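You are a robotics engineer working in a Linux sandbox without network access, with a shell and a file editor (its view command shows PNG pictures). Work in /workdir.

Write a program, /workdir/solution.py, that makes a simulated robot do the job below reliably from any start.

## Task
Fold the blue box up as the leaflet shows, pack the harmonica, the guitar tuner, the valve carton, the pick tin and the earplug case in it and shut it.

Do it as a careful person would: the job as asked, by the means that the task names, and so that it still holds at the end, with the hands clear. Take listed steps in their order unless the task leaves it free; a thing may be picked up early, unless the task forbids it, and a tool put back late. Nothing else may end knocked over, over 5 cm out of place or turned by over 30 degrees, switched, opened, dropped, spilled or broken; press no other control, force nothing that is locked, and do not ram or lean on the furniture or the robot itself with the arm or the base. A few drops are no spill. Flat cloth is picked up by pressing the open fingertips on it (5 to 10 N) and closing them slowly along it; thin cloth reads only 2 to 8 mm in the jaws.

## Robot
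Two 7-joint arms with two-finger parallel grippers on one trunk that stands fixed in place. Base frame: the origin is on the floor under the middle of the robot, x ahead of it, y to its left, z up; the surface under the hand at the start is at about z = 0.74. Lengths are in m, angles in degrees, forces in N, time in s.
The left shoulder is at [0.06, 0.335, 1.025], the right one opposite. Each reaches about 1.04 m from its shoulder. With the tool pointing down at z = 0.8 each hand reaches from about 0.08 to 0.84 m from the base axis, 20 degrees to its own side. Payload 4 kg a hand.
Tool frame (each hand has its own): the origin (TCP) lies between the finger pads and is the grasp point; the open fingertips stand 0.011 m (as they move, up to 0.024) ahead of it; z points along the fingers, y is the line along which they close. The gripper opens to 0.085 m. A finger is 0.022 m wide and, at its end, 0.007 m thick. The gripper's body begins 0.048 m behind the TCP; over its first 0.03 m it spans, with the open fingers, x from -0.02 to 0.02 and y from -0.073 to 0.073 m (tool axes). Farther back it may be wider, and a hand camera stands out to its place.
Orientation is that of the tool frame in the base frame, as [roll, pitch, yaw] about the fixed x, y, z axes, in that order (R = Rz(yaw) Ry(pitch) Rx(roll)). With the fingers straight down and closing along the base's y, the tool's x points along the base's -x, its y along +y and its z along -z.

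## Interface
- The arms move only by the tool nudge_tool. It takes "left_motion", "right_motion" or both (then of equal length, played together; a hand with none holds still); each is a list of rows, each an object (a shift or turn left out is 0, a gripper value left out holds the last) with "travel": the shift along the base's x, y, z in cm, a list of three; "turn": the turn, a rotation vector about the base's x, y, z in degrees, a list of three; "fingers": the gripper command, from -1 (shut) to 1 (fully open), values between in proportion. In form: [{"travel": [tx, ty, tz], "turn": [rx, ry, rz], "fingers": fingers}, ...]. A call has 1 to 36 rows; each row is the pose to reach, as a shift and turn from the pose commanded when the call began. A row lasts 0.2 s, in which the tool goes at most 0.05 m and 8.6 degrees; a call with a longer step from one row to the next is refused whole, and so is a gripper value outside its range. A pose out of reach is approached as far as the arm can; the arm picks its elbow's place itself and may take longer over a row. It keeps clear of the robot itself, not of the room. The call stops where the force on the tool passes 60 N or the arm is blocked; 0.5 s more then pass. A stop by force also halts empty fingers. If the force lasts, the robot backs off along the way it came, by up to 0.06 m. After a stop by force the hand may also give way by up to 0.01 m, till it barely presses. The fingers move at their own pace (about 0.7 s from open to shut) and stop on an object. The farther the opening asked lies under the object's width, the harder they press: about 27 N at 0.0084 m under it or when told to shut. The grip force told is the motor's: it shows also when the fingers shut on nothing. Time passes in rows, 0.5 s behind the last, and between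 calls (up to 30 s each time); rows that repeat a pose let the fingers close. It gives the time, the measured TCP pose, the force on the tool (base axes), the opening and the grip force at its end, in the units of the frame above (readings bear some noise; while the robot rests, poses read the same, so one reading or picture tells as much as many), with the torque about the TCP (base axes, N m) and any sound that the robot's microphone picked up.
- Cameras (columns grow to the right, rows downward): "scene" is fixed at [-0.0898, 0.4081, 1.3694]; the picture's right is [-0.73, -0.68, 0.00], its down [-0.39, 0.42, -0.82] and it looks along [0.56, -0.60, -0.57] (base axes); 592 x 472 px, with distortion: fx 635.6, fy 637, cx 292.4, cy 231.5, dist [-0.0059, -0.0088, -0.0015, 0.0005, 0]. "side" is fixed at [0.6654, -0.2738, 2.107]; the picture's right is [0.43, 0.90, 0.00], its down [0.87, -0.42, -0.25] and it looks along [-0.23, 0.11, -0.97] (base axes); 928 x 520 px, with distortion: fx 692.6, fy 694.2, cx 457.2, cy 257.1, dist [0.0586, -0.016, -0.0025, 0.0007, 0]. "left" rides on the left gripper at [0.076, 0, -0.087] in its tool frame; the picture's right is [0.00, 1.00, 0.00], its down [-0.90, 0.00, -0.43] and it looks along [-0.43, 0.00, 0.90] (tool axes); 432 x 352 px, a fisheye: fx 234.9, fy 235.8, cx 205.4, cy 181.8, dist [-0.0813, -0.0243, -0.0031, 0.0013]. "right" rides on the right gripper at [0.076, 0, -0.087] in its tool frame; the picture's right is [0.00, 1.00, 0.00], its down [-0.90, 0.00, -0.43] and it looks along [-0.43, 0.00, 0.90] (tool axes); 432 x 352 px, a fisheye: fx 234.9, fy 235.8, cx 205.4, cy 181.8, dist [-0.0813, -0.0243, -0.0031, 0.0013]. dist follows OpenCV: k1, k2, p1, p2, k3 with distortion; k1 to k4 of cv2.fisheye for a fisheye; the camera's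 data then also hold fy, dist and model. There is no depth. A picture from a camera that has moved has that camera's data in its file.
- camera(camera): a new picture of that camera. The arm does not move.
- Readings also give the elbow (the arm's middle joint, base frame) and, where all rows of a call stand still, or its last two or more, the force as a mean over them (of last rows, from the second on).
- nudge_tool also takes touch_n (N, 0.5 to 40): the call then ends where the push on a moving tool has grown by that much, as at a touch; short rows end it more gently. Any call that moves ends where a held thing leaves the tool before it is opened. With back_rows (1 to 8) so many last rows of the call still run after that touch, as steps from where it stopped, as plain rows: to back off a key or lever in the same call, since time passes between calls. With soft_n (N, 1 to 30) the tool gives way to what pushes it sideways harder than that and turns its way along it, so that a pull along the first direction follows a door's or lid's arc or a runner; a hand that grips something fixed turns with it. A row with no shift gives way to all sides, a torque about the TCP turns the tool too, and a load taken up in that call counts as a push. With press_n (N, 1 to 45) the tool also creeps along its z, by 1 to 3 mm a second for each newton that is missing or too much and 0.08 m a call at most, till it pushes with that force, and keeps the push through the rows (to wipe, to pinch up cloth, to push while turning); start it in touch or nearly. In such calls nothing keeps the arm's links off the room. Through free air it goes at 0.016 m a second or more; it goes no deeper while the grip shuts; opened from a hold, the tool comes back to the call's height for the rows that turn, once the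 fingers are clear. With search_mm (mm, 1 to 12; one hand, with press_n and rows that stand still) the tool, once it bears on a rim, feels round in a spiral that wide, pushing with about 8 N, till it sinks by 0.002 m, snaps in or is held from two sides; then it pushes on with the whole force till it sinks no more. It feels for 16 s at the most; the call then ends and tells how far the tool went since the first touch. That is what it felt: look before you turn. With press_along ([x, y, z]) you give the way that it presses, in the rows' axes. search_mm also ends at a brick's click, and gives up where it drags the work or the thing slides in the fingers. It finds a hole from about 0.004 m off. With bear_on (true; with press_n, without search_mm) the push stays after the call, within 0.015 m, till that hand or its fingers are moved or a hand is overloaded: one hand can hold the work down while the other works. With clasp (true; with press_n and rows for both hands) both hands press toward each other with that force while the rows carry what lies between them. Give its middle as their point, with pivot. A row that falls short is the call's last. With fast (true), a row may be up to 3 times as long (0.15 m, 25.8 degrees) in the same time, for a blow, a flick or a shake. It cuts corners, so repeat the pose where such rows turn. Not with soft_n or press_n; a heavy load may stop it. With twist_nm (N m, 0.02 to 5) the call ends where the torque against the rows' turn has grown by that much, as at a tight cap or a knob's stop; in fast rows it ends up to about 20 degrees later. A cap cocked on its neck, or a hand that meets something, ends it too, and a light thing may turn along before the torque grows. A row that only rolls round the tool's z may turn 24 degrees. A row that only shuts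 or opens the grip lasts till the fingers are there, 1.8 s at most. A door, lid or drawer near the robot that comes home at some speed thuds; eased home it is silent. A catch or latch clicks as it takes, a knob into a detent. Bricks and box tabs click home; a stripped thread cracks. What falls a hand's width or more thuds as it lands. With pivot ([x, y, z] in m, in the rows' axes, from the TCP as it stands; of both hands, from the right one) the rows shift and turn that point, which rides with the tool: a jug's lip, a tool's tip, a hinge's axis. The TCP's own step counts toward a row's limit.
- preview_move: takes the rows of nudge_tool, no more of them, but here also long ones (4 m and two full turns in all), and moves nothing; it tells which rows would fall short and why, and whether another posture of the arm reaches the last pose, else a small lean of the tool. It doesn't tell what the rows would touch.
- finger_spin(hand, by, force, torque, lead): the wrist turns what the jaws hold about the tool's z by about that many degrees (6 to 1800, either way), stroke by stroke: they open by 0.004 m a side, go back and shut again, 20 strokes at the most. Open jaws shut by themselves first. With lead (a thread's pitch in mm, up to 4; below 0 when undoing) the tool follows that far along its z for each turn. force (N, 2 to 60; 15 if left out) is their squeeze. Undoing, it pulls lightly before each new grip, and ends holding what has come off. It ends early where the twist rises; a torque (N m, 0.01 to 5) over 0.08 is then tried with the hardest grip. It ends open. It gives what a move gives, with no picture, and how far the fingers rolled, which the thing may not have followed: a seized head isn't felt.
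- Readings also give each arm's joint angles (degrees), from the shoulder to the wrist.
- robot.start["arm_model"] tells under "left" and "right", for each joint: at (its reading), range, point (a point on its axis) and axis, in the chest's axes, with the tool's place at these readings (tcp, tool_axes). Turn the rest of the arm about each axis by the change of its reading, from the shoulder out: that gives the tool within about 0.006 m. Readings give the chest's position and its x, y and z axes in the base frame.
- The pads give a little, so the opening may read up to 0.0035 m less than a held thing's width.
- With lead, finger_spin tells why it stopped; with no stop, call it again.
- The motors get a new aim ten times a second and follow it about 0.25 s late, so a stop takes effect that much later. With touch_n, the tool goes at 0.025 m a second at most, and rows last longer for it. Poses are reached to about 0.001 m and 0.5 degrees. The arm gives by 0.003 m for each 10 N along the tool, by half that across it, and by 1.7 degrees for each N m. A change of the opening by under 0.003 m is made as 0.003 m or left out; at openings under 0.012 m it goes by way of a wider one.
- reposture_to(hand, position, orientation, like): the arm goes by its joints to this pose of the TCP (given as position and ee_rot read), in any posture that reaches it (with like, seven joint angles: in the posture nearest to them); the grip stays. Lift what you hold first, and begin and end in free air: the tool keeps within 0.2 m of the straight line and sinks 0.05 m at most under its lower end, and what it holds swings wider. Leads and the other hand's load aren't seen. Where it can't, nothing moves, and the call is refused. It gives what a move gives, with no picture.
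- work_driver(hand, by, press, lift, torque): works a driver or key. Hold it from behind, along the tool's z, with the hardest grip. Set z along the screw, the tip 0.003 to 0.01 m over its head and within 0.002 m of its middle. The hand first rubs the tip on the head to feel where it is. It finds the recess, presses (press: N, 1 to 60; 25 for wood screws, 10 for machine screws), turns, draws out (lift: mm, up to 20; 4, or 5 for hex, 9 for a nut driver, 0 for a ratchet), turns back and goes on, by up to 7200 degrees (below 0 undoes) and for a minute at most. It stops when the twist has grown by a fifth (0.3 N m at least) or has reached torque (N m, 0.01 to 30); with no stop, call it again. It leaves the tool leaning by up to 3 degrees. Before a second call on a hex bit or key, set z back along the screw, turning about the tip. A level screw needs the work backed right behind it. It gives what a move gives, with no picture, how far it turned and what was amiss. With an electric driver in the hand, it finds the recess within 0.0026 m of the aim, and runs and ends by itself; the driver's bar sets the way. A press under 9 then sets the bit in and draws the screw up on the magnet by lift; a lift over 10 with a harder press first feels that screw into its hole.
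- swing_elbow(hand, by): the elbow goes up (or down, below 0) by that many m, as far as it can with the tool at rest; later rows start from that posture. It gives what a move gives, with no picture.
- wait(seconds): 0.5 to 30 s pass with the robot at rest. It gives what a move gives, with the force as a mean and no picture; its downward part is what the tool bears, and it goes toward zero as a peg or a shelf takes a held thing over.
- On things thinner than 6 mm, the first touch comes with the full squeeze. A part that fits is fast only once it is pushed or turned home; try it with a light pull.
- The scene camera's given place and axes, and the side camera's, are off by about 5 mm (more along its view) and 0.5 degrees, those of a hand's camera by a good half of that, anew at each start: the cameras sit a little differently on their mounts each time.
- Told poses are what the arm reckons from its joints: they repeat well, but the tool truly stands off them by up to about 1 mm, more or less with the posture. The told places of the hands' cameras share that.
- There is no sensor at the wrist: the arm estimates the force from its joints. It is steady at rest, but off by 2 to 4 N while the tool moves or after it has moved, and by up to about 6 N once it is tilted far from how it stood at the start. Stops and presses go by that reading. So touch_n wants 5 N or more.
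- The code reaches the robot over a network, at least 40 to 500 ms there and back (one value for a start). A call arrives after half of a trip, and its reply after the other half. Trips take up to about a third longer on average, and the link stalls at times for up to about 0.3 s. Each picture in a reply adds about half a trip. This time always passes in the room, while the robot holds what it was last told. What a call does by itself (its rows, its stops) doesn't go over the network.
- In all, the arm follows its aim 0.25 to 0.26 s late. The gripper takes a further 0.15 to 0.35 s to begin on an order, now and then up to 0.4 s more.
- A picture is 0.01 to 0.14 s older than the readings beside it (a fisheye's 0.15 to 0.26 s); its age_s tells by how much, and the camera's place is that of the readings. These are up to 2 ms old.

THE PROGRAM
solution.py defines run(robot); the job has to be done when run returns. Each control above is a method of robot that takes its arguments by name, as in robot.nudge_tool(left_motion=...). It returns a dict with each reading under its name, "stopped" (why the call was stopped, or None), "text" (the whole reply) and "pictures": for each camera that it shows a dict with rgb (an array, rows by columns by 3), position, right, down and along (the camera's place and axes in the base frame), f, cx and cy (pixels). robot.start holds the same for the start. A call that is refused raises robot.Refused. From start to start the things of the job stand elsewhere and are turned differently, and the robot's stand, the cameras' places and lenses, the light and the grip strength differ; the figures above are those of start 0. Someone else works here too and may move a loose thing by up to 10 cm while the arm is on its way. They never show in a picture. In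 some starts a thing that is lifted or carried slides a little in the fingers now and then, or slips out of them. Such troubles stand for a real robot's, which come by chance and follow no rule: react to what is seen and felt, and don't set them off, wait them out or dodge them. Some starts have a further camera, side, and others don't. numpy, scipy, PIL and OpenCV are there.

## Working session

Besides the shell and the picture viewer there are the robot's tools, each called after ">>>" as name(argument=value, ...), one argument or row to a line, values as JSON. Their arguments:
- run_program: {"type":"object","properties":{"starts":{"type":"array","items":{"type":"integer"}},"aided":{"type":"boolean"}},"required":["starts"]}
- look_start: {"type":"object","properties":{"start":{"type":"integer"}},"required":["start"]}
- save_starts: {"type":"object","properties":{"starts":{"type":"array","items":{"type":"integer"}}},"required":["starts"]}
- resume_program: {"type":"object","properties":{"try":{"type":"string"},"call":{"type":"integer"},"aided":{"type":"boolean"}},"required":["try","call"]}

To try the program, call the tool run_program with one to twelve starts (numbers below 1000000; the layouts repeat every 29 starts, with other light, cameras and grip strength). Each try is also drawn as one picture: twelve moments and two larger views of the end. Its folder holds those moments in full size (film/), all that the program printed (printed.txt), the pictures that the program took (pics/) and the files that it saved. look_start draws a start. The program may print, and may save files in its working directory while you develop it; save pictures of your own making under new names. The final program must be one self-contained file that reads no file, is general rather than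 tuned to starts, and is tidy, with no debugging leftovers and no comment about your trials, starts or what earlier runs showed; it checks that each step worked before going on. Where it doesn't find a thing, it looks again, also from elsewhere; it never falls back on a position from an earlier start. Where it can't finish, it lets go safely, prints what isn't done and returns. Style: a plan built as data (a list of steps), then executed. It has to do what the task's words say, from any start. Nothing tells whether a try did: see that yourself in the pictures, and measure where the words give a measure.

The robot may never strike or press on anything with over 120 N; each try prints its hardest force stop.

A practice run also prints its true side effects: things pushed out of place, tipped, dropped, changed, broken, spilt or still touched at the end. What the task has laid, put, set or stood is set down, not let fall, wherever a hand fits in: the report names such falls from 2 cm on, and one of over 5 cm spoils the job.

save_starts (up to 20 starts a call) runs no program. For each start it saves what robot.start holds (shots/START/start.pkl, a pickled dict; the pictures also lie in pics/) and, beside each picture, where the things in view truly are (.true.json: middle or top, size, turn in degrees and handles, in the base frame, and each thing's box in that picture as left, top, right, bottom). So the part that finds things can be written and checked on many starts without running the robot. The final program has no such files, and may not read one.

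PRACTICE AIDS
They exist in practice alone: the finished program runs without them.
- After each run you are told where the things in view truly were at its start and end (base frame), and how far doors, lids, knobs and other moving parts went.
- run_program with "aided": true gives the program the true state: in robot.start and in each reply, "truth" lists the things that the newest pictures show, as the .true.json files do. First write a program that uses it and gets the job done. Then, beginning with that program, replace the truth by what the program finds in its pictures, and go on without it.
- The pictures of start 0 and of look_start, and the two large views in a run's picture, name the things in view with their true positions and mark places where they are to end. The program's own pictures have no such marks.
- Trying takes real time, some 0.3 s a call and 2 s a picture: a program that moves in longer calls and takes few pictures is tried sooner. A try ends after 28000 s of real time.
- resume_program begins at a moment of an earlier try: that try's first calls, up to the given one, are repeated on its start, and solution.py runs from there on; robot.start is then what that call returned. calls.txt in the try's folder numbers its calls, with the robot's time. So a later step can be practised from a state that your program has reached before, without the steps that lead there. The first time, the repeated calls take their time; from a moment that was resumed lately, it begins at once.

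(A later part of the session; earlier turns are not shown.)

View /workdir/w/a.png

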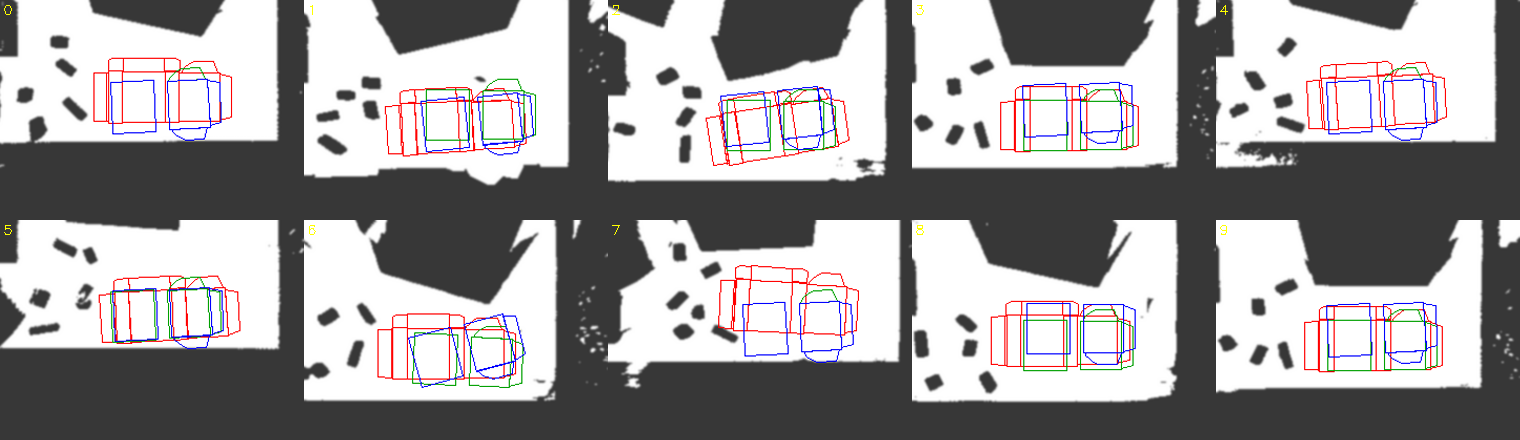

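```bash
cd /workdir; ls; ls w; wc -l w/m*_*.py; cat solution.py; cat w/full.py; cat w/dev.py
```

```text
pics
runs
shots
solution.py
start0
w
__pycache__
a.png
b.png
blank.npy
built.py
c.png
cam.py
close_ok.py
d.png
dev.py
fitk.py
fitk2.py
full.py
lay.py
lg.py
lib.py
logs
m1_rig.py
m2_vision.py
m3_things.py
m4_job.py
m5_fold.py
m6_pack.py
m7_plan.py
mont.py
o2.py
orth.py
p.sh
q.py
rec.py
states
swv.py
t1.py
t2.py
t3.py
t4.py
tr.py
vt.py
  271 w/m1_rig.py
  299 w/m2_vision.py
   84 w/m3_things.py
  193 w/m4_job.py
  213 w/m5_fold.py
   81 w/m6_pack.py
   85 w/m7_plan.py
 1226 total
import sys; sys.path.insert(0,'/workdir/w')
import full
def run(robot): full.run(robot)
"""runs the plan with logging against the truth; resumable after any step"""
import sys,os,builtins,traceback; sys.path.insert(0,'/workdir/w')
from dev import *
import dev
SHORT={'near side':'ns','far side':'fs','near back ear':'nbe','far back ear':'fbe','near front ear':'nfe','far front ear':'ffe','front wall':'fw','wall top':'wt','inner wall':'iw','near wing':'nw','far wing':'fwg','flap':'flap','back wall':'bw','lid':'lid'}
def tname(n):
    n=n.replace('near','right').replace('far','left').replace('wing','lid wing')
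    return 'blue box '+{'flap':'tuck flap'}.get(n,n)
def run(robot,stop=None,hook=None):
    out=open('log.txt','w'); real=builtins.print
    def log(*a,**k): k.pop('flush',0); real(*a,file=out,flush=True,**k)
    dev.print=log; M.print=log
    s,j,label=begin(robot); s.verbose=True; s.skip=()
    first=0 if label is None else label+1
    inspect=M.Job.inspect
    def logged(self,expected):
        try: inspect(self,expected)
        finally:
            txt=''
            if 'blue box' in s.T:
                t=s.true_frame(); e=t.local(self.box.origin); txt=f"err({e[0]:.1f},{e[1]:.1f},{M.wrap(self.box.yaw-t.yaw):.1f})"
            def tr(n):
                c=[v for k,v in s.T.items() if k==tname(n) or n=='flap' and 'flap' in k]
                return f"/{c[0]['now']:.0f}" if c else ''
            log(f"## box({self.box.origin[0]:.0f},{self.box.origin[1]:.0f},{self.box.yaw%360:.0f}) {txt} out",*[f"{v.outline_error(self.box,self.angles):.2f}" for v in self.views],*[f"{SHORT[n]}{a:.0f}{tr(n)}" for n,a in self.angles.items()])
    M.Job.inspect=logged
    if hook: hook(s,j,log)
    try:
        for k,step in list(enumerate(M.PLAN))[first:]:
            log(f"-- {k} {step.what}")
            act=step.action
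            def action(job,*a,act=act):
                try: act(job,*a)
                except M.Failed as e: log('!! Failed:',e); raise
            step.action=action
            f=M.carry_out(j,step)
            v,j.views=j.views,[]; s.mark(k); j.views=v
            if f: real('NOT DONE',k,step.what,f); return
            if stop is not None and k>=stop: break
        real('done t=%.0f wall=%.0f'%(s.last['t'],time.time()-s.t0))
    except Exception as e:
        log(traceback.format_exc()); real('EXC',k,step.what,repr(e)[:200])
"""development harness: builds the program from its parts, logs, saves and restores state"""
import pickle, os, sys, time, types, glob, numpy as np
np.set_printoptions(precision=1,suppress=True,linewidth=200)
def build():
    src=''.join(open(f).read() for f in sorted(glob.glob('/workdir/w/m[0-9]_*.py')))
    m=types.ModuleType('M'); sys.modules['M']=m; exec(compile(src,'/workdir/w/built.py','exec'),m.__dict__)
    open('/workdir/w/built.py','w').write(src); return m
M=build()
def key(o): return '/workdir/w/states/%.1f_%s.pkl'%(o['t'],'_'.join('%.1f'%x for x in o['left_joint angles'][:3]+o['right_joint angles'][:3]))
def nearest(o):
    v=lambda f:np.array([float(x) for x in os.path.basename(f)[:-4].split('_')])
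    want=v(key(o)); fs=glob.glob('/workdir/w/states/*.pkl'); d=[np.abs((v(f)-want)*[.1,1,1,1,1,1,1]).sum() for f in fs]
    if min(d)>1.0: print('STATE MISMATCH',min(d))
    return fs[int(np.argmin(d))]
class Spy:
    def __init__(s,robot):
        s.r=robot; s.start=robot.start; s.Refused=robot.Refused; s.n=0; s.T={}; s.fresh=set(); s.job=None; s.last=robot.start; s.log=[]; s.verbose=True; s.skip=(); s.note(robot.start); s.t0=time.time()
    def note(s,o):
        t=o.get('truth')
        if t is None: return
        s.fresh=set()
        for x in t: s.T[x['name']]=x; s.fresh.add(x['name'])
    def ang(s,skip=()):
        return ' '.join(f"{''.join(w[0] for w in n[9:].split()) if len(n[9:].split())>1 else n[9:]}={t['now']:.0f}" for n,t in sorted(s.T.items()) if n.startswith('blue box') and 'now' in t and n in s.fresh and abs(t['now'])>0.6 and not any(k in n for k in s.skip))
    def __getattr__(s,name):
        def f(**kw):
            o=getattr(s.r,name)(**kw); s.n+=1; s.note(o); j=s.job
            if 'left_position' in o: s.last=o
            if name!='camera' and 'left_position' in o and j is not None and j.box is not None:
                hs=[h for h in M.HANDS if h+'_motion' in kw]
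                txt=''
                for h in hs:
                    a=j.arms[h]; a.read(o)
                    txt+=f" {h[0].upper()}{j.tip(h)} F{np.round(j.force(h)).astype(int)}"+(f" w{a.opening:.1f}" if a.opening>0.5 else '')
                b=s.T.get('blue box')
                if b and 'blue box' in s.fresh: txt+=f" box{j.box.local(np.array(b['centre'])*1000)[:2]}{M.wrap(b['yaw']-j.box.yaw):.0f}"+(f"/tilt{b['tilt']}" if b['tilt'] else '')
                if hs and o['right_elbow'][1]<-0.45: txt+=f" ELB{o['right_elbow'][1]:.2f}"
                extra=[l[:110] for l in o['text'].split('\n') if l and not l.startswith(('stops so far','hardest press','t:','left_','right_','chest','left joints','right joints'))]
                if s.verbose or extra: print(f"{s.n}",txt,s.ang(),*extra,flush=True)
                s.log.append((name,kw,{k:v for k,v in o.items() if k not in('pictures','text')},{h:(j.arms[h].aim_tcp,j.arms[h].aim_axes) for h in M.HANDS}))
            return o
        return f
    def true_frame(s):
        b=s.T['blue box']; c=np.array(b['centre'])*1000; yaw=b['yaw']
        A=[];B=[]
        for n,p in (('back wall',(0,81.6)),('front wall',(0,-81.6)),('left side',(-96.6,0)),('right side',(96.6,0))):
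            if 'blue box '+n in s.fresh: A.append(p); B.append(np.array(s.T['blue box '+n]['pivot'][:2])*1000)
        if len(A)>=3:
            A=np.array(A+[(0,0)]);B=np.array(B+[c[:2]]);a=A-A.mean(0);b=B-B.mean(0)
            y=np.degrees(np.arctan2((a[:,0]*b[:,1]-a[:,1]*b[:,0]).sum(),(a*b).sum())); yaw=np.clip(M.wrap(y-yaw),-.5,.5)+yaw
            c[:2]=B.mean(0)-M.turn(M.Z,yaw)[:2,:2]@A.mean(0)
        return M.Frame([c[0],c[1],740.],yaw)
    def mark(s,label):
        j=s.job; j.rig.robot=None
        pickle.dump((j,s.n,label),open(key(s.last),'wb')); j.rig.robot=s
        print(f"== {label}: call {s.n} t={s.last['t']:.0f} wall={time.time()-s.t0:.0f}",s.ang(),flush=True)
        pickle.dump(s.log,open('log.pkl','wb'))
def begin(robot):
    s=Spy(robot)
    if robot.start['t']>0:
        j,s.n,label=pickle.load(open(nearest(robot.start),'rb')); j.rig.robot=s; print('resumed after',label)
        st=pickle.load(open('/workdir/shots/1/start.pkl','rb'))
        for h,a in j.arms.items():
            if not hasattr(a,'model'): a.model=st['arm_model'][h]
    else:
        j=M.Job(s); label=None
    s.job=j
    return s,j,label
```

```bash
cd /workdir; cat w/m1_rig.py
```

```text
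"""Folds a roll-end mailer box from its flat blank, packs five things in it and shuts it.

Lengths are in mm and angles in degrees. The box frame has its origin on the table under
the middle of the box's floor, x toward the near side wall, y toward the lid and z up.
"""
import cv2
import numpy as np
from scipy.optimize import least_squares
from scipy.spatial.transform import Rotation

LEFT, RIGHT = "left", "right"
HANDS = (LEFT, RIGHT)
OTHER = {LEFT: RIGHT, RIGHT: LEFT}
X, Y, Z = np.eye(3)


class Failed(Exception):
    """A step could not be done."""


def vec(*values):
    return np.array(values, float)


def unit(v):
    return np.asarray(v, float) / np.linalg.norm(v)


def sin(degrees):
    return np.sin(np.radians(degrees))


def cos(degrees):
    return np.cos(np.radians(degrees))


def wrap(degrees, period=360.0):
    return (degrees + period / 2) % period - period / 2


def turn(axis, degrees):
    return Rotation.from_rotvec(unit(axis) * np.radians(degrees)).as_matrix()


def rotvec(matrix):
    return Rotation.from_matrix(matrix).as_rotvec(degrees=True)


def from_rotvec(degrees):
    return Rotation.from_rotvec(degrees, degrees=True).as_matrix()


def upright(x_axis, lean=(0, 0)):
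    """Tool axes for fingers that point down, the wrist leaning by the given (x, y) degrees."""
    x_axis = unit(x_axis)
    axes = np.column_stack([x_axis, np.cross(-Z, x_axis), -Z])
    return from_rotvec(np.cross(Z, vec(lean[0], lean[1], 0))) @ axes


def heading_and_lean(axes):
    """The inverse of upright."""
    up = -axes[:, 2]
    lean = up[:2] / max(np.linalg.norm(up[:2]), 1e-9) * np.degrees(np.arccos(np.clip(up[2], -1, 1)))
    x_axis = from_rotvec(-np.cross(Z, vec(*lean, 0))) @ axes[:, 0]
    return np.degrees(np.arctan2(x_axis[1], x_axis[0])), lean


class Frame:
    """A place and heading on the table."""

    def __init__(self, origin, yaw):
        self.origin, self.yaw, self.axes = vec(*origin), float(yaw), turn(Z, yaw)

    def world(self, points):
        return np.asarray(points, float) @ self.axes.T + self.origin

    def local(self, points):
        return (np.asarray(points, float) - self.origin) @ self.axes

    def moved(self, shift, yaw=0.0):
        return Frame(self.world(vec(shift[0], shift[1], 0)), self.yaw + yaw)


# ---------------------------------------------------------------------------- the robot

FULL_OPENING = 85.0
FINGER_HALF_WIDTH = 11.0
FINGER_THICKNESS = 7.0
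TIP_TO_WRIST = 333.0
CAMERA_FROM_TIP = vec(76, 0, -111)
WRIST_REACH = (256.0, 708.0)
JOINT_GIVE = vec(1.07, 1.07, 1.07, 1.07, 1.5, 1.5, 1.5)  # mrad for each N m
SLACK_ROLL = {LEFT: -15.0, RIGHT: 18.0}  # the tool's heading, against the arm's, with the last joint centred


def tip_ahead(opening):
    """How far the fingertips stand ahead of the TCP."""
    return np.sqrt(57.5 ** 2 - (opening / 2 - 5.6) ** 2) - 33.0


class Arm:
    """One arm's commanded pose, last readings and kinematics, in the base frame."""

    def __init__(self, name, start):
        self.name = name
        self.model = start["arm_model"][name]
        self.shoulder = (vec(*start["chest position"]) + self.model["point"][1]) * 1000
        self.read(start)
        self.aim_tcp, self.aim_axes, self.aim_opening = self.tcp, self.axes, min(self.opening, FULL_OPENING)

    def read(self, reply):
        self.tcp = vec(*reply[self.name + "_position"]) * 1000
        self.axes = Rotation.from_euler("xyz", reply[self.name + "_ee_rot"], degrees=True).as_matrix()
        self.force = vec(*reply[self.name + "_force"])
        self.opening = reply[self.name + "_grip_width"] * 1000
        self.joints = vec(*reply[self.name + "_joint angles"])
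        self.elbow = vec(*reply[self.name + "_elbow"]) * 1000

    @property
    def tip(self):
        return self.tcp + self.axes[:, 2] * tip_ahead(self.opening)

    @property
    def aim_tip(self):
        return self.aim_tcp + self.aim_axes[:, 2] * tip_ahead(self.aim_opening)

    def finger_balls(self):
        """Balls (x, y, z, radius) that cover the fingers."""
        half, ahead = self.opening / 2, tip_ahead(self.opening)
        links = ((half + 3, ahead - 6, 14), (half + 5, ahead - 22, 17), (half + 14, ahead - 42, 21),
                 (half / 2 + 36, -35, 22), (half / 4 + 50, -54, 20), (25, -55, 32))
        return [vec(*self.tcp + self.axes @ (0, side * y, z), radius) for side in (1, -1) for y, z, radius in links]

    def balls(self):
        """Balls that cover the arm from the fingertips to the elbow."""
        body = ((0, -90, 58), (76, -100, 40), (0, -145, 65), (0, -200, 75), (0, -255, 80))
        forearm = np.linspace(self.tip - self.axes[:, 2] * TIP_TO_WRIST, self.elbow, 7)
        return (self.finger_balls() + [vec(*self.tcp + self.axes @ (x, 0, z), radius) for x, z, radius in body]
                + [vec(*point, 85) for point in forearm])

    def give(self, force):
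        """How far the fingertip yields to a force on it, in the arm's present posture."""
        points, axes = np.vstack([self.model["point"], self.model["tcp"]]), np.array(self.model["axis"], float)
        for k, angle in enumerate(self.joints - self.model["at"]):
            spin = turn(axes[k], angle)
            points[k + 1:] = points[k] + (points[k + 1:] - points[k]) @ spin.T
            axes[k + 1:] = axes[k + 1:] @ spin.T
        levers, along = np.cross(axes, points[-1] - points[:-1]), self.axes[:, 2]
        return levers.T @ (JOINT_GIVE * (levers @ force)) + 0.11 * force + 0.2 * along * (along @ force)

    def stretch(self, tips, axes):
        """The distance from the shoulder to the wrist."""
        return np.linalg.norm(tips - axes[:, 2] * TIP_TO_WRIST - self.shoulder, axis=-1)

    def overreach(self, tips, axes):
        """By how much the wrist would be too far from the shoulder, or too near, at the worst of the points."""
        stretches = self.stretch(tips, axes)
        return np.max(np.abs(stretches - np.clip(stretches, *WRIST_REACH)))

    def slack_heading(self, tip, axes):
        out = tip - axes[:, 2] * TIP_TO_WRIST - self.shoulder
        return np.degrees(np.arctan2(out[1], out[0])) + SLACK_ROLL[self.name]

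    def roll(self, tip, axes):
        """About how far the last joint stands off the middle of its range."""
        return wrap(heading_and_lean(axes)[0] - self.slack_heading(tip, axes))

    def within_reach(self, tips, axes, about=None):
        """The given tool axes, tilted (about an axis, if one is given) no more than the wrist needs at these points."""
        about = np.cross(Z, np.atleast_2d(tips).mean(axis=0) - self.shoulder) if about is None else about
        return min((turn(about, sign * angle) @ axes for angle in range(0, 41) for sign in (1, -1)),
                   key=lambda option: self.overreach(tips, option))

    def viewpoint(self, target, x_axis, height):
        """The pose from which the hand's camera sees the target clear of the fingers, from that far above."""
        about = np.cross(Z, target - self.shoulder)
        for angle in range(0, -61, -2):
            axes = turn(about, angle) @ upright(x_axis)
            tip = target + axes @ (vec(0.2 * height, 0, -height) - CAMERA_FROM_TIP)
            if self.stretch(tip, axes) < WRIST_REACH[1] - 15:
                break
        return tip, self.within_reach(tip, axes)

    def halfway(self, first, second):
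        """The pose between two others by which the last joint keeps off its stop."""
        lean = (heading_and_lean(first[1])[1] + heading_and_lean(second[1])[1]) / 2
        a, b = (self.slack_heading(*pose) + self.roll(*pose) for pose in (first, second))
        tip, middle = (first[0] + second[0]) / 2, (a + b) / 2
        return tip, self.within_reach(tip, upright(vec(cos(middle), sin(middle), 0), lean))


class Rig:
    """Moves the fingertips along paths. A waypoint is (tip, tool axes, opening); None keeps a value."""

    def __init__(self, robot):
        self.robot = robot
        self.arms = {name: Arm(name, robot.start) for name in HANDS}
        self.mounts = {name: np.zeros(7) for name in HANDS}
        self.sounds = []

    def call(self, control, **arguments):
        reply = getattr(self.robot, control)(**arguments)
        if LEFT + "_position" in reply:
            for arm in self.arms.values():
                arm.read(reply)
        self.sounds += [line for line in reply["text"].splitlines() if line.startswith("heard")]
        return reply

    def wait(self, seconds):
        self.call("wait", seconds=seconds)

    def view(self, hand):
        """A picture from that hand's camera, once the arm has come to rest."""
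        self.wait(0.5)
        picture = self.robot.camera(camera=hand)["pictures"][hand]
        return View(picture, self.mounts[hand], self.arms[hand].finger_balls() + self.arms[OTHER[hand]].balls())

    def reposture(self, hand, tip, axes, like):
        arm = self.arms[hand]
        tcp = tip - axes[:, 2] * tip_ahead(arm.aim_opening)
        self.call("reposture_to", hand=hand, position=(tcp / 1000).tolist(), like=list(like),
                  orientation=Rotation.from_matrix(axes).as_euler("xyz", degrees=True).tolist())
        arm.aim_tcp, arm.aim_axes = arm.tcp, arm.axes

    def rows(self, hand, path, step):
        arm = self.arms[hand]
        tcp, axes, opening = arm.aim_tcp, arm.aim_axes, arm.aim_opening
        rows = []
        for waypoint in path:
            tip, new_axes, new_opening = (list(waypoint) + [None, None])[:3]
            new_axes = axes if new_axes is None else new_axes
            opening = opening if new_opening is None else new_opening
            ahead = tip_ahead(opening)
            start = tcp + axes[:, 2] * ahead
            tip = start if tip is None else tip
            spin = rotvec(new_axes @ axes.T)
            length = np.linalg.norm(tip - start) + np.radians(np.linalg.norm(spin)) * ahead
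            count = max(1, int(np.ceil(max(length / step, np.linalg.norm(spin) / 8.0))))
            for part in np.arange(1, count + 1) / count:
                row_axes = from_rotvec(spin * part) @ axes
                rows.append((start + (tip - start) * part - row_axes[:, 2] * ahead, row_axes, opening))
            tcp, axes = rows[-1][:2]
        return rows

    def move(self, paths, step=45.0, **options):
        """Plays the hands' paths together. Returns why the motion stopped early, or None."""
        rows = {hand: self.rows(hand, path, step) for hand, path in paths.items()}
        count = max(map(len, rows.values()))
        for first in range(0, count, 36):
            parts = {hand: [r[min(k, len(r) - 1)] for k in range(first, min(first + 36, count))]
                     for hand, r in rows.items()}
            motions = {hand + "_motion": [self.row(self.arms[hand], *row) for row in part]
                       for hand, part in parts.items()}
            reply = self.call("nudge_tool", **motions, **options)
            stopped = reply["stopped"] or ("out of reach" if "out of reach" in reply["text"] else None)
            for hand, part in parts.items():
                arm = self.arms[hand]
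                arm.aim_tcp, arm.aim_axes, arm.aim_opening = part[-1]
            if stopped:
                for hand, arm in self.arms.items():
                    if reply["stopped"] or hand + " hand out of reach" in reply["text"]:
                        arm.aim_tcp, arm.aim_axes = arm.tcp, arm.axes
                return stopped
        return None

    @staticmethod
    def row(arm, tcp, axes, opening):
        return {"travel": ((tcp - arm.aim_tcp) / 10).tolist(),
                "turn": rotvec(axes @ arm.aim_axes.T).tolist(),
                "fingers": float(np.clip(2 * opening / FULL_OPENING - 1, -1, 1))}
```

```bash
cd /workdir; cat w/m2_vision.py
```

```text
# ---------------------------------------------------------------------------- the box as a model

TABLE = 740.0
BOARD = 3.2


class Panel:
    """One panel of the blank. Its outline and crease are given as they lie in the flat blank."""

    def __init__(self, parent, hinge, out, corners):
        self.parent, self.hinge, self.out = parent, vec(*hinge, BOARD / 2), vec(*out, 0)
        self.corners = vec(*corners)
        ends = np.roll(self.corners, -1, axis=0)
        self.outline = np.vstack([np.linspace(a, b, int(np.linalg.norm(b - a) // 14) + 1, endpoint=False)
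                                  for a, b in zip(self.corners, ends)])

    def on_crease(self, points):
        return np.abs((points - self.hinge[:2]) @ self.out[:2]) < (0.01 if self.parent else 0)

    def holds(self, points):
        """Which of the flat points lie within the outline, which is convex."""
        sides = np.roll(self.corners, -1, axis=0) - self.corners
        offsets = points[:, None] - self.corners
        turns = sides[:, 0] * offsets[..., 1] - sides[:, 1] * offsets[..., 0]
        return (turns > 0).all(axis=1) | (turns < 0).all(axis=1)


def mirrored(half):
    return list(half) + [(-x, y) for x, y in half[::-1]]


def blank_panels():
    panels = {
        "floor": Panel(None, (0, 0), (0, 0), mirrored([(96.6, -81.6), (96.6, 81.6)])),
        "front wall": Panel("floor", (0, -81.6), (0, -1), mirrored([(98.2, -81.6), (98.2, -134.6)])),
        "wall top": Panel("front wall", (0, -134.6), (0, -1), mirrored([(93, -134.6), (93, -141.4)])),
        "inner wall": Panel("wall top", (0, -141.4), (0, -1), mirrored([(92.5, -141.4), (90, -192.8)])),
        "back wall": Panel("floor", (0, 81.6), (0, 1), mirrored([(96, 81.6), (96, 134.8)])),
        "lid": Panel("back wall", (0, 134.8), (0, 1), mirrored([(92, 134.8), (92, 288)])),
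        "flap": Panel("lid", (0, 288), (0, 1), mirrored([(87, 288), (75, 332.5)]))}
    for name, sx in (("near", 1), ("far", -1)):
        def at(*corners):
            return [(sx * x, y) for x, y in corners]
        side = name + " side"
        panels[side] = Panel("floor", (sx * 96.6, 0), (sx, 0), at((96.6, -78.2), (149.6, -78.2), (149.6, 78.2), (96.6, 78.2)))
        for end, sy in (("front", -1), ("back", 1)):
            ear = [(x, sy * y) for x, y in ((99.8, 78.2), (148, 78.2), (148, 119), (138.5, 137), (99.8, 137))]
            panels[f"{name} {end} ear"] = Panel(side, (0, sy * 78.2), (0, sy), at(*ear))
        panels[name + " wing"] = Panel("lid", (sx * 92, 0), (sx, 0), at(
            (92, 141), (101, 145), (113, 155), (125, 170), (137, 190), (137, 263), (92, 279)))
    return panels


PANELS = blank_panels()
SLOTS = vec(*[[(sx * x, y, BOARD) for x, y in ((35, -77), (71.5, -77), (71.5, -72.4), (35, -72.4))] for sx in (1, -1)])


def cut_edges(name):
    """Which stretches of a panel's outline are cut, and show brown, and not creased."""
    starts = PANELS[name].outline
    ends = np.roll(starts, -1, axis=0)
    creases = [panel for other, panel in PANELS.items() if name in (other, panel.parent)]
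    return ~np.any([panel.on_crease(starts) & panel.on_crease(ends) for panel in creases], axis=0)


CUT = {name: cut_edges(name) for name in PANELS}


def place_panels(frame, angles):
    """Each panel's rotation and shift from the flat blank into the base frame."""
    places = {}
    for name, panel in PANELS.items():
        axes, shift = places.get(panel.parent, (frame.axes, frame.origin))
        if angles.get(name):
            fold = turn(np.cross(panel.out, Z), angles[name])
            axes, shift = axes @ fold, shift + axes @ (panel.hinge - fold @ panel.hinge)
        places[name] = axes, shift
    return places


# ---------------------------------------------------------------------------- seeing

MOUNT_DOUBT = vec(3, 3, 3, 0.3, 0.3, 0.3, 0.5)
WOOD = (0.15, -0.35)  # log(red / green) and log(blue / green) of the table top


def ramp(values, zero, one):
    return np.clip((values - zero) / (one - zero), 0, 1).astype(np.float32)


class View:
    """A hand camera's picture.

    The mount holds what the camera's told place is off by (shift, turn), and how far blur moves edges.
    The blockers are balls (x, y, z, radius) that cover the robot's own arms.
    """

    def __init__(self, picture, mount, blockers):
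        self.rgb = np.asarray(picture["rgb"], np.float32)
        self.lens = {key: picture[key] for key in ("f", "fy", "cx", "cy", "dist")}
        self.told = vec(*picture["position"]) * 1000, np.column_stack([picture[k] for k in ("right", "down", "along")])
        self.mount = mount
        red, blue = self.rgb[..., 0], self.rgb[..., 2]
        self.blue = np.clip(((blue - red) / (blue + red + 12) - 0.03) / 0.36 + 0.5, 0, 1)
        self.clear = self.unblocked(blockers)
        self.logs = np.log(self.rgb + 8)
        redness, blueness = self.logs[..., 0] - self.logs[..., 1], self.logs[..., 2] - self.logs[..., 1]
        warm = self.clear & (abs(red - 165) < 75) & (np.hypot(redness - WOOD[0], blueness - WOOD[1]) < 0.15)
        wood = (np.median(redness[warm]), np.median(blueness[warm])) if warm.sum() > 2000 else WOOD
        self.hue = np.float32(redness - wood[0]), np.float32(blueness - wood[1])
        self.wood = self.near_hue(0, 0, 0.15) * ramp(red, 85, 115)
        self.bare = np.maximum(self.near_hue(0, 0, 0.17) * ramp(red, 25, 45), ramp(red, 215, 240))

    def near_hue(self, redness, blueness, spread):
        return ramp(np.hypot(self.hue[0] - redness, self.hue[1] - blueness), 1.3 * spread, 0.7 * spread)

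    def place(self):
        position, axes = self.told
        return position + axes @ self.mount[:3], axes @ from_rotvec(self.mount[3:6])

    def spread(self, angle):
        return angle * np.polyval(list(self.lens["dist"])[::-1] + [1.0], angle ** 2)

    def project(self, points):
        position, axes = self.place()
        local = (points - position) @ axes
        off = np.maximum(np.hypot(local[..., 0], local[..., 1]), 1e-9)
        scale = self.spread(np.minimum(np.arctan2(off, local[..., 2]), 1.3)) / off
        lens = self.lens
        return local[..., :2] * scale[..., None] * (lens["f"], lens["fy"]) + (lens["cx"], lens["cy"])

    def unblocked(self, blockers):
        lens, (position, axes) = self.lens, self.place()
        rows, columns = np.indices(self.blue.shape)
        flat = np.dstack([(columns - lens["cx"]) / lens["f"], (rows - lens["cy"]) / lens["fy"]])
        off = np.maximum(np.linalg.norm(flat, axis=2), 1e-9)
        angle = np.interp(off, self.spread(np.linspace(0, 1.3, 99)), np.linspace(0, 1.3, 99))
        rays = np.dstack([flat * (np.sin(angle) / off)[..., None], np.cos(angle)]) @ axes.T
        clear = (angle < 1.08) & (rows > 1) & (columns > 1) & (rows < rows.max() - 1) & (columns < columns.max() - 1)
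        for ball in blockers:
            toward_ball = ball[:3] - position
            clear &= rays @ toward_ball < np.sqrt(max(toward_ball @ toward_ball - ball[3] ** 2, 1.0))
        return clear

    def sample(self, image, points):
        """The image's values at points of the room, and whether each point is in sight."""
        pixels = self.project(points).astype(np.float32)
        return (cv2.remap(image, pixels, None, cv2.INTER_LINEAR),
                cv2.remap(self.clear.astype(np.uint8), pixels, None, cv2.INTER_NEAREST) > 0)

    def rims(self, frame, angles):
        """The stretches of each panel's cut edges that this camera sees."""
        eye, places, seen = self.place()[0], place_panels(frame, angles), {}
        for name, (axes, shift) in places.items():
            starts = PANELS[name].outline
            ends = np.roll(starts, -1, axis=0)
            middles, outward = (starts + ends) / 2, (ends - starts) @ [[0, -1], [1, 0]]
            outward *= np.sign(np.sum(outward * (middles - starts.mean(axis=0)), axis=1))[:, None]
            facing = np.sum(outward * (((eye - shift) @ axes)[:2] - middles), axis=1) > 0
            index = np.flatnonzero(CUT[name] & facing)
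            points = np.column_stack([middles[index], np.full(len(index), BOARD / 2)]) @ axes.T + shift
            for other, (other_axes, other_shift) in places.items():
                if other != name and len(index):
                    near, far = (eye - other_shift) @ other_axes, (points - other_shift) @ other_axes
                    face = BOARD if near[2] > BOARD / 2 else 0.0
                    with np.errstate(all="ignore"):
                        part = (face - near[2]) / (far[:, 2] - near[2])
                        hidden = (part > 0) & (part < 1) & PANELS[other].holds((near + part[:, None] * (far - near))[:, :2])
                    index, points = index[~hidden], points[~hidden]
            seen[name] = index
        return seen

    def drawn(self, frame, angles, rims=None, fine=3):
        """How blue each pixel would be if the box stood so."""
        rims = self.rims(frame, angles) if rims is None else rims
        canvas, eye, brown = np.zeros(np.multiply(self.blue.shape, fine), np.uint8), self.place()[0], []

        def pixels(points):
            return np.rint(((self.project(points) + 0.5) * fine - 0.5) * 16).astype(np.int32)
        for name, (axes, shift) in place_panels(frame, angles).items():
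            flat = PANELS[name].outline @ axes[:, :2].T + shift
            faces = pixels(np.stack([flat, flat + axes[:, 2] * BOARD]))
            ends = np.roll(faces, -1, axis=1)
            edges = np.stack([faces[0], ends[0], ends[1], faces[1]], axis=1)
            for polygon in [faces[int((eye - shift) @ axes[:, 2] > BOARD / 2)], *edges[~CUT[name]]]:
                cv2.fillPoly(canvas, [polygon], 255, shift=4)
            brown += list(edges[rims[name]])
        if angles.get("front wall", 0) < 20:
            brown += list(pixels(frame.world(SLOTS)))
        for polygon in brown:
            cv2.fillPoly(canvas, [polygon], 0, shift=4)
        share = cv2.resize(canvas, self.blue.shape[::-1], interpolation=cv2.INTER_AREA).astype(np.float32) / 255
        share = cv2.GaussianBlur(share, (0, 0), 0.9)
        return share / (share + np.float32(np.exp(self.mount[6])) * (1 - share))

    def misfit(self, frame, angles):
        return float(np.sum(np.square(self.drawn(frame, angles) - self.blue)[self.clear]))

    def outline_error(self, frame, angles):
        """The share of the pixels along the drawn outline that have the wrong colour."""
        drawn = self.drawn(frame, angles)
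        band = self.clear & (cv2.morphologyEx(np.uint8(drawn > 0.5), cv2.MORPH_GRADIENT, np.ones((9, 9))) > 0)
        return float(np.abs(drawn - self.blue)[band].mean()) if band.sum() > 500 else 1.0


def fit_box(views, frame, angles, free=(), mounts=(), blurs=(4, 2, 1, 0.5, 0.5)):
    """Adjusts the box's place, the free creases' angles and the given mounts until drawing and pictures agree."""
    angles = dict(angles)
    steps = np.concatenate([vec(0.6, 0.6, 0.25), np.full(len(free), 1.0)] + [MOUNT_DOUBT / 3] * len(mounts))
    doubts = np.concatenate([vec(50, 50, 20), np.full(len(free), 5.0)] + [MOUNT_DOUBT] * len(mounts))
    values = np.concatenate([vec(*frame.origin[:2], frame.yaw), [angles.get(name, 0.0) for name in free], *mounts])
    expected = np.where(np.arange(len(values)) < 3 + len(free), values, 0.0)

    def adopt(values):
        angles.update(zip(free, values[3:].tolist()))
        for k, mount in enumerate(mounts):
            mount[:] = values[3 + len(free) + 7 * k:][:7]
        return Frame((values[0], values[1], TABLE), values[2])

    for blur in blurs:
        normal, pull = np.diag(doubts ** -2), (expected - values) / doubts ** 2
        for view in views:
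            rims = view.rims(adopt(values), angles)
            mask = view.clear.astype(np.float32)

            def gap(values):
                return cv2.GaussianBlur((view.drawn(adopt(values), angles, rims) - view.blue) * mask, (0, 0), blur)
            middle = gap(values)
            weight = (mask * 0.05 / (1 + np.square(middle / 0.3)) ** 2).ravel()
            slopes = np.zeros((len(values), middle.size), np.float32)
            for k, step in enumerate(np.diag(steps)):
                if k < 3 + len(free) or mounts[(k - 3 - len(free)) // 7] is view.mount:
                    slopes[k] = (gap(values + step) - gap(values - step)).ravel() / (2 * steps[k])
            normal += (slopes * weight) @ slopes.T
            pull -= slopes @ (weight * middle.ravel())
        values = values + np.linalg.solve(normal, pull)
    return adopt(values), angles



def scan_creases(views, frame, guesses, names):
    """The angles that suit the pictures best, found by swinging the named creases from each first guess."""
    def misfit(angles):
        return sum(view.misfit(frame, angles) for view in views)
    results = []
    for angles in guesses:
        for name in names * min(len(names), 2):
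            angles = min([angles] + [{**angles, name: float(angle)} for angle in range(0, 121, 8)], key=misfit)
        results.append(angles)
    return min(results, key=misfit)


CELL = 4.0
GRID = np.dstack(np.meshgrid(np.arange(40, 1000, CELL), np.arange(-800, 600, CELL), [TABLE], indexing="ij"))


def search_box(views, angles, yaws):
    """The box's rough place: where its outline from above best covers what is blue on the table."""
    samples = [view.sample(view.blue, GRID) for view in views]
    blue = sum((2 * value - 1) * seen for value, seen in samples) / np.maximum(sum(seen for _, seen in samples), 1)
    best, reach = (-np.inf, None), 95
    for yaw in yaws:
        shape = np.zeros((2 * reach + 1, 2 * reach + 1), np.float32)
        for name, (axes, shift) in place_panels(Frame((0, 0, 0), yaw), angles).items():
            corners = (PANELS[name].corners @ axes[:, :2].T + shift)[:, 1::-1] / CELL + reach
            cv2.fillPoly(shape, [np.rint(corners).astype(np.int32)], 1.0)
        shape = 2 * shape - cv2.dilate(shape, np.ones((13, 13)))
        scores = cv2.filter2D(blue.astype(np.float32), -1, shape, borderType=cv2.BORDER_CONSTANT)
        cell = np.unravel_index(np.argmax(scores), scores.shape)
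        if scores[cell] > best[0]:
            best = scores[cell], Frame(GRID[cell], yaw)
    return best[1]


def map_table(views, frame):
    """For each cell of the grid, how far it is from being bare table (0 to 1). The flat blank counts as bare."""
    samples = [view.sample(view.wood, GRID) for view in views]
    wood = sum(value * seen for value, seen in samples) / np.maximum(sum(seen for _, seen in samples), 1)
    flat = frame.local(GRID).reshape(-1, 3)[:, :2]
    blank = np.any([panel.holds(flat) for panel in PANELS.values()], axis=0).reshape(wood.shape)
    bare = (wood > 0.4) | (cv2.dilate(np.uint8(blank), np.ones((7, 7))) > 0)
    return cv2.GaussianBlur(np.float32(~bare), (0, 0), 1.0)


def best_place(obstacles, zones, strain):
    """The place for the box that best keeps its zones (x0, x1, y0, y1, weight) on bare table and the strain low."""
    spots = [np.dstack(np.meshgrid(np.arange(x0, x1 + 1, 6), np.arange(y0, y1 + 1, 6), [0])).reshape(-1, 3)
             for x0, x1, y0, y1, _ in zones]
    points, weights = np.vstack(spots), np.repeat([zone[4] for zone in zones], list(map(len, spots)))

    def cost(frame):
        cells = np.rint((frame.world(points) - GRID[0, 0])[:, :2] / CELL).astype(int)
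        rows, columns = np.clip(cells, 0, np.subtract(obstacles.shape, 1)).T
        return obstacles[rows, columns] @ weights + strain(frame)
    best = min((Frame((x, y, TABLE), yaw) for x in range(320, 620, 15) for y in range(-360, 0, 15)
                for yaw in range(168, 205, 6)), key=cost)
    return min((best.moved((x, y), yaw) for x in range(-12, 13, 4) for y in range(-12, 13, 4) for yaw in (-3, 0, 3)), key=cost)
```

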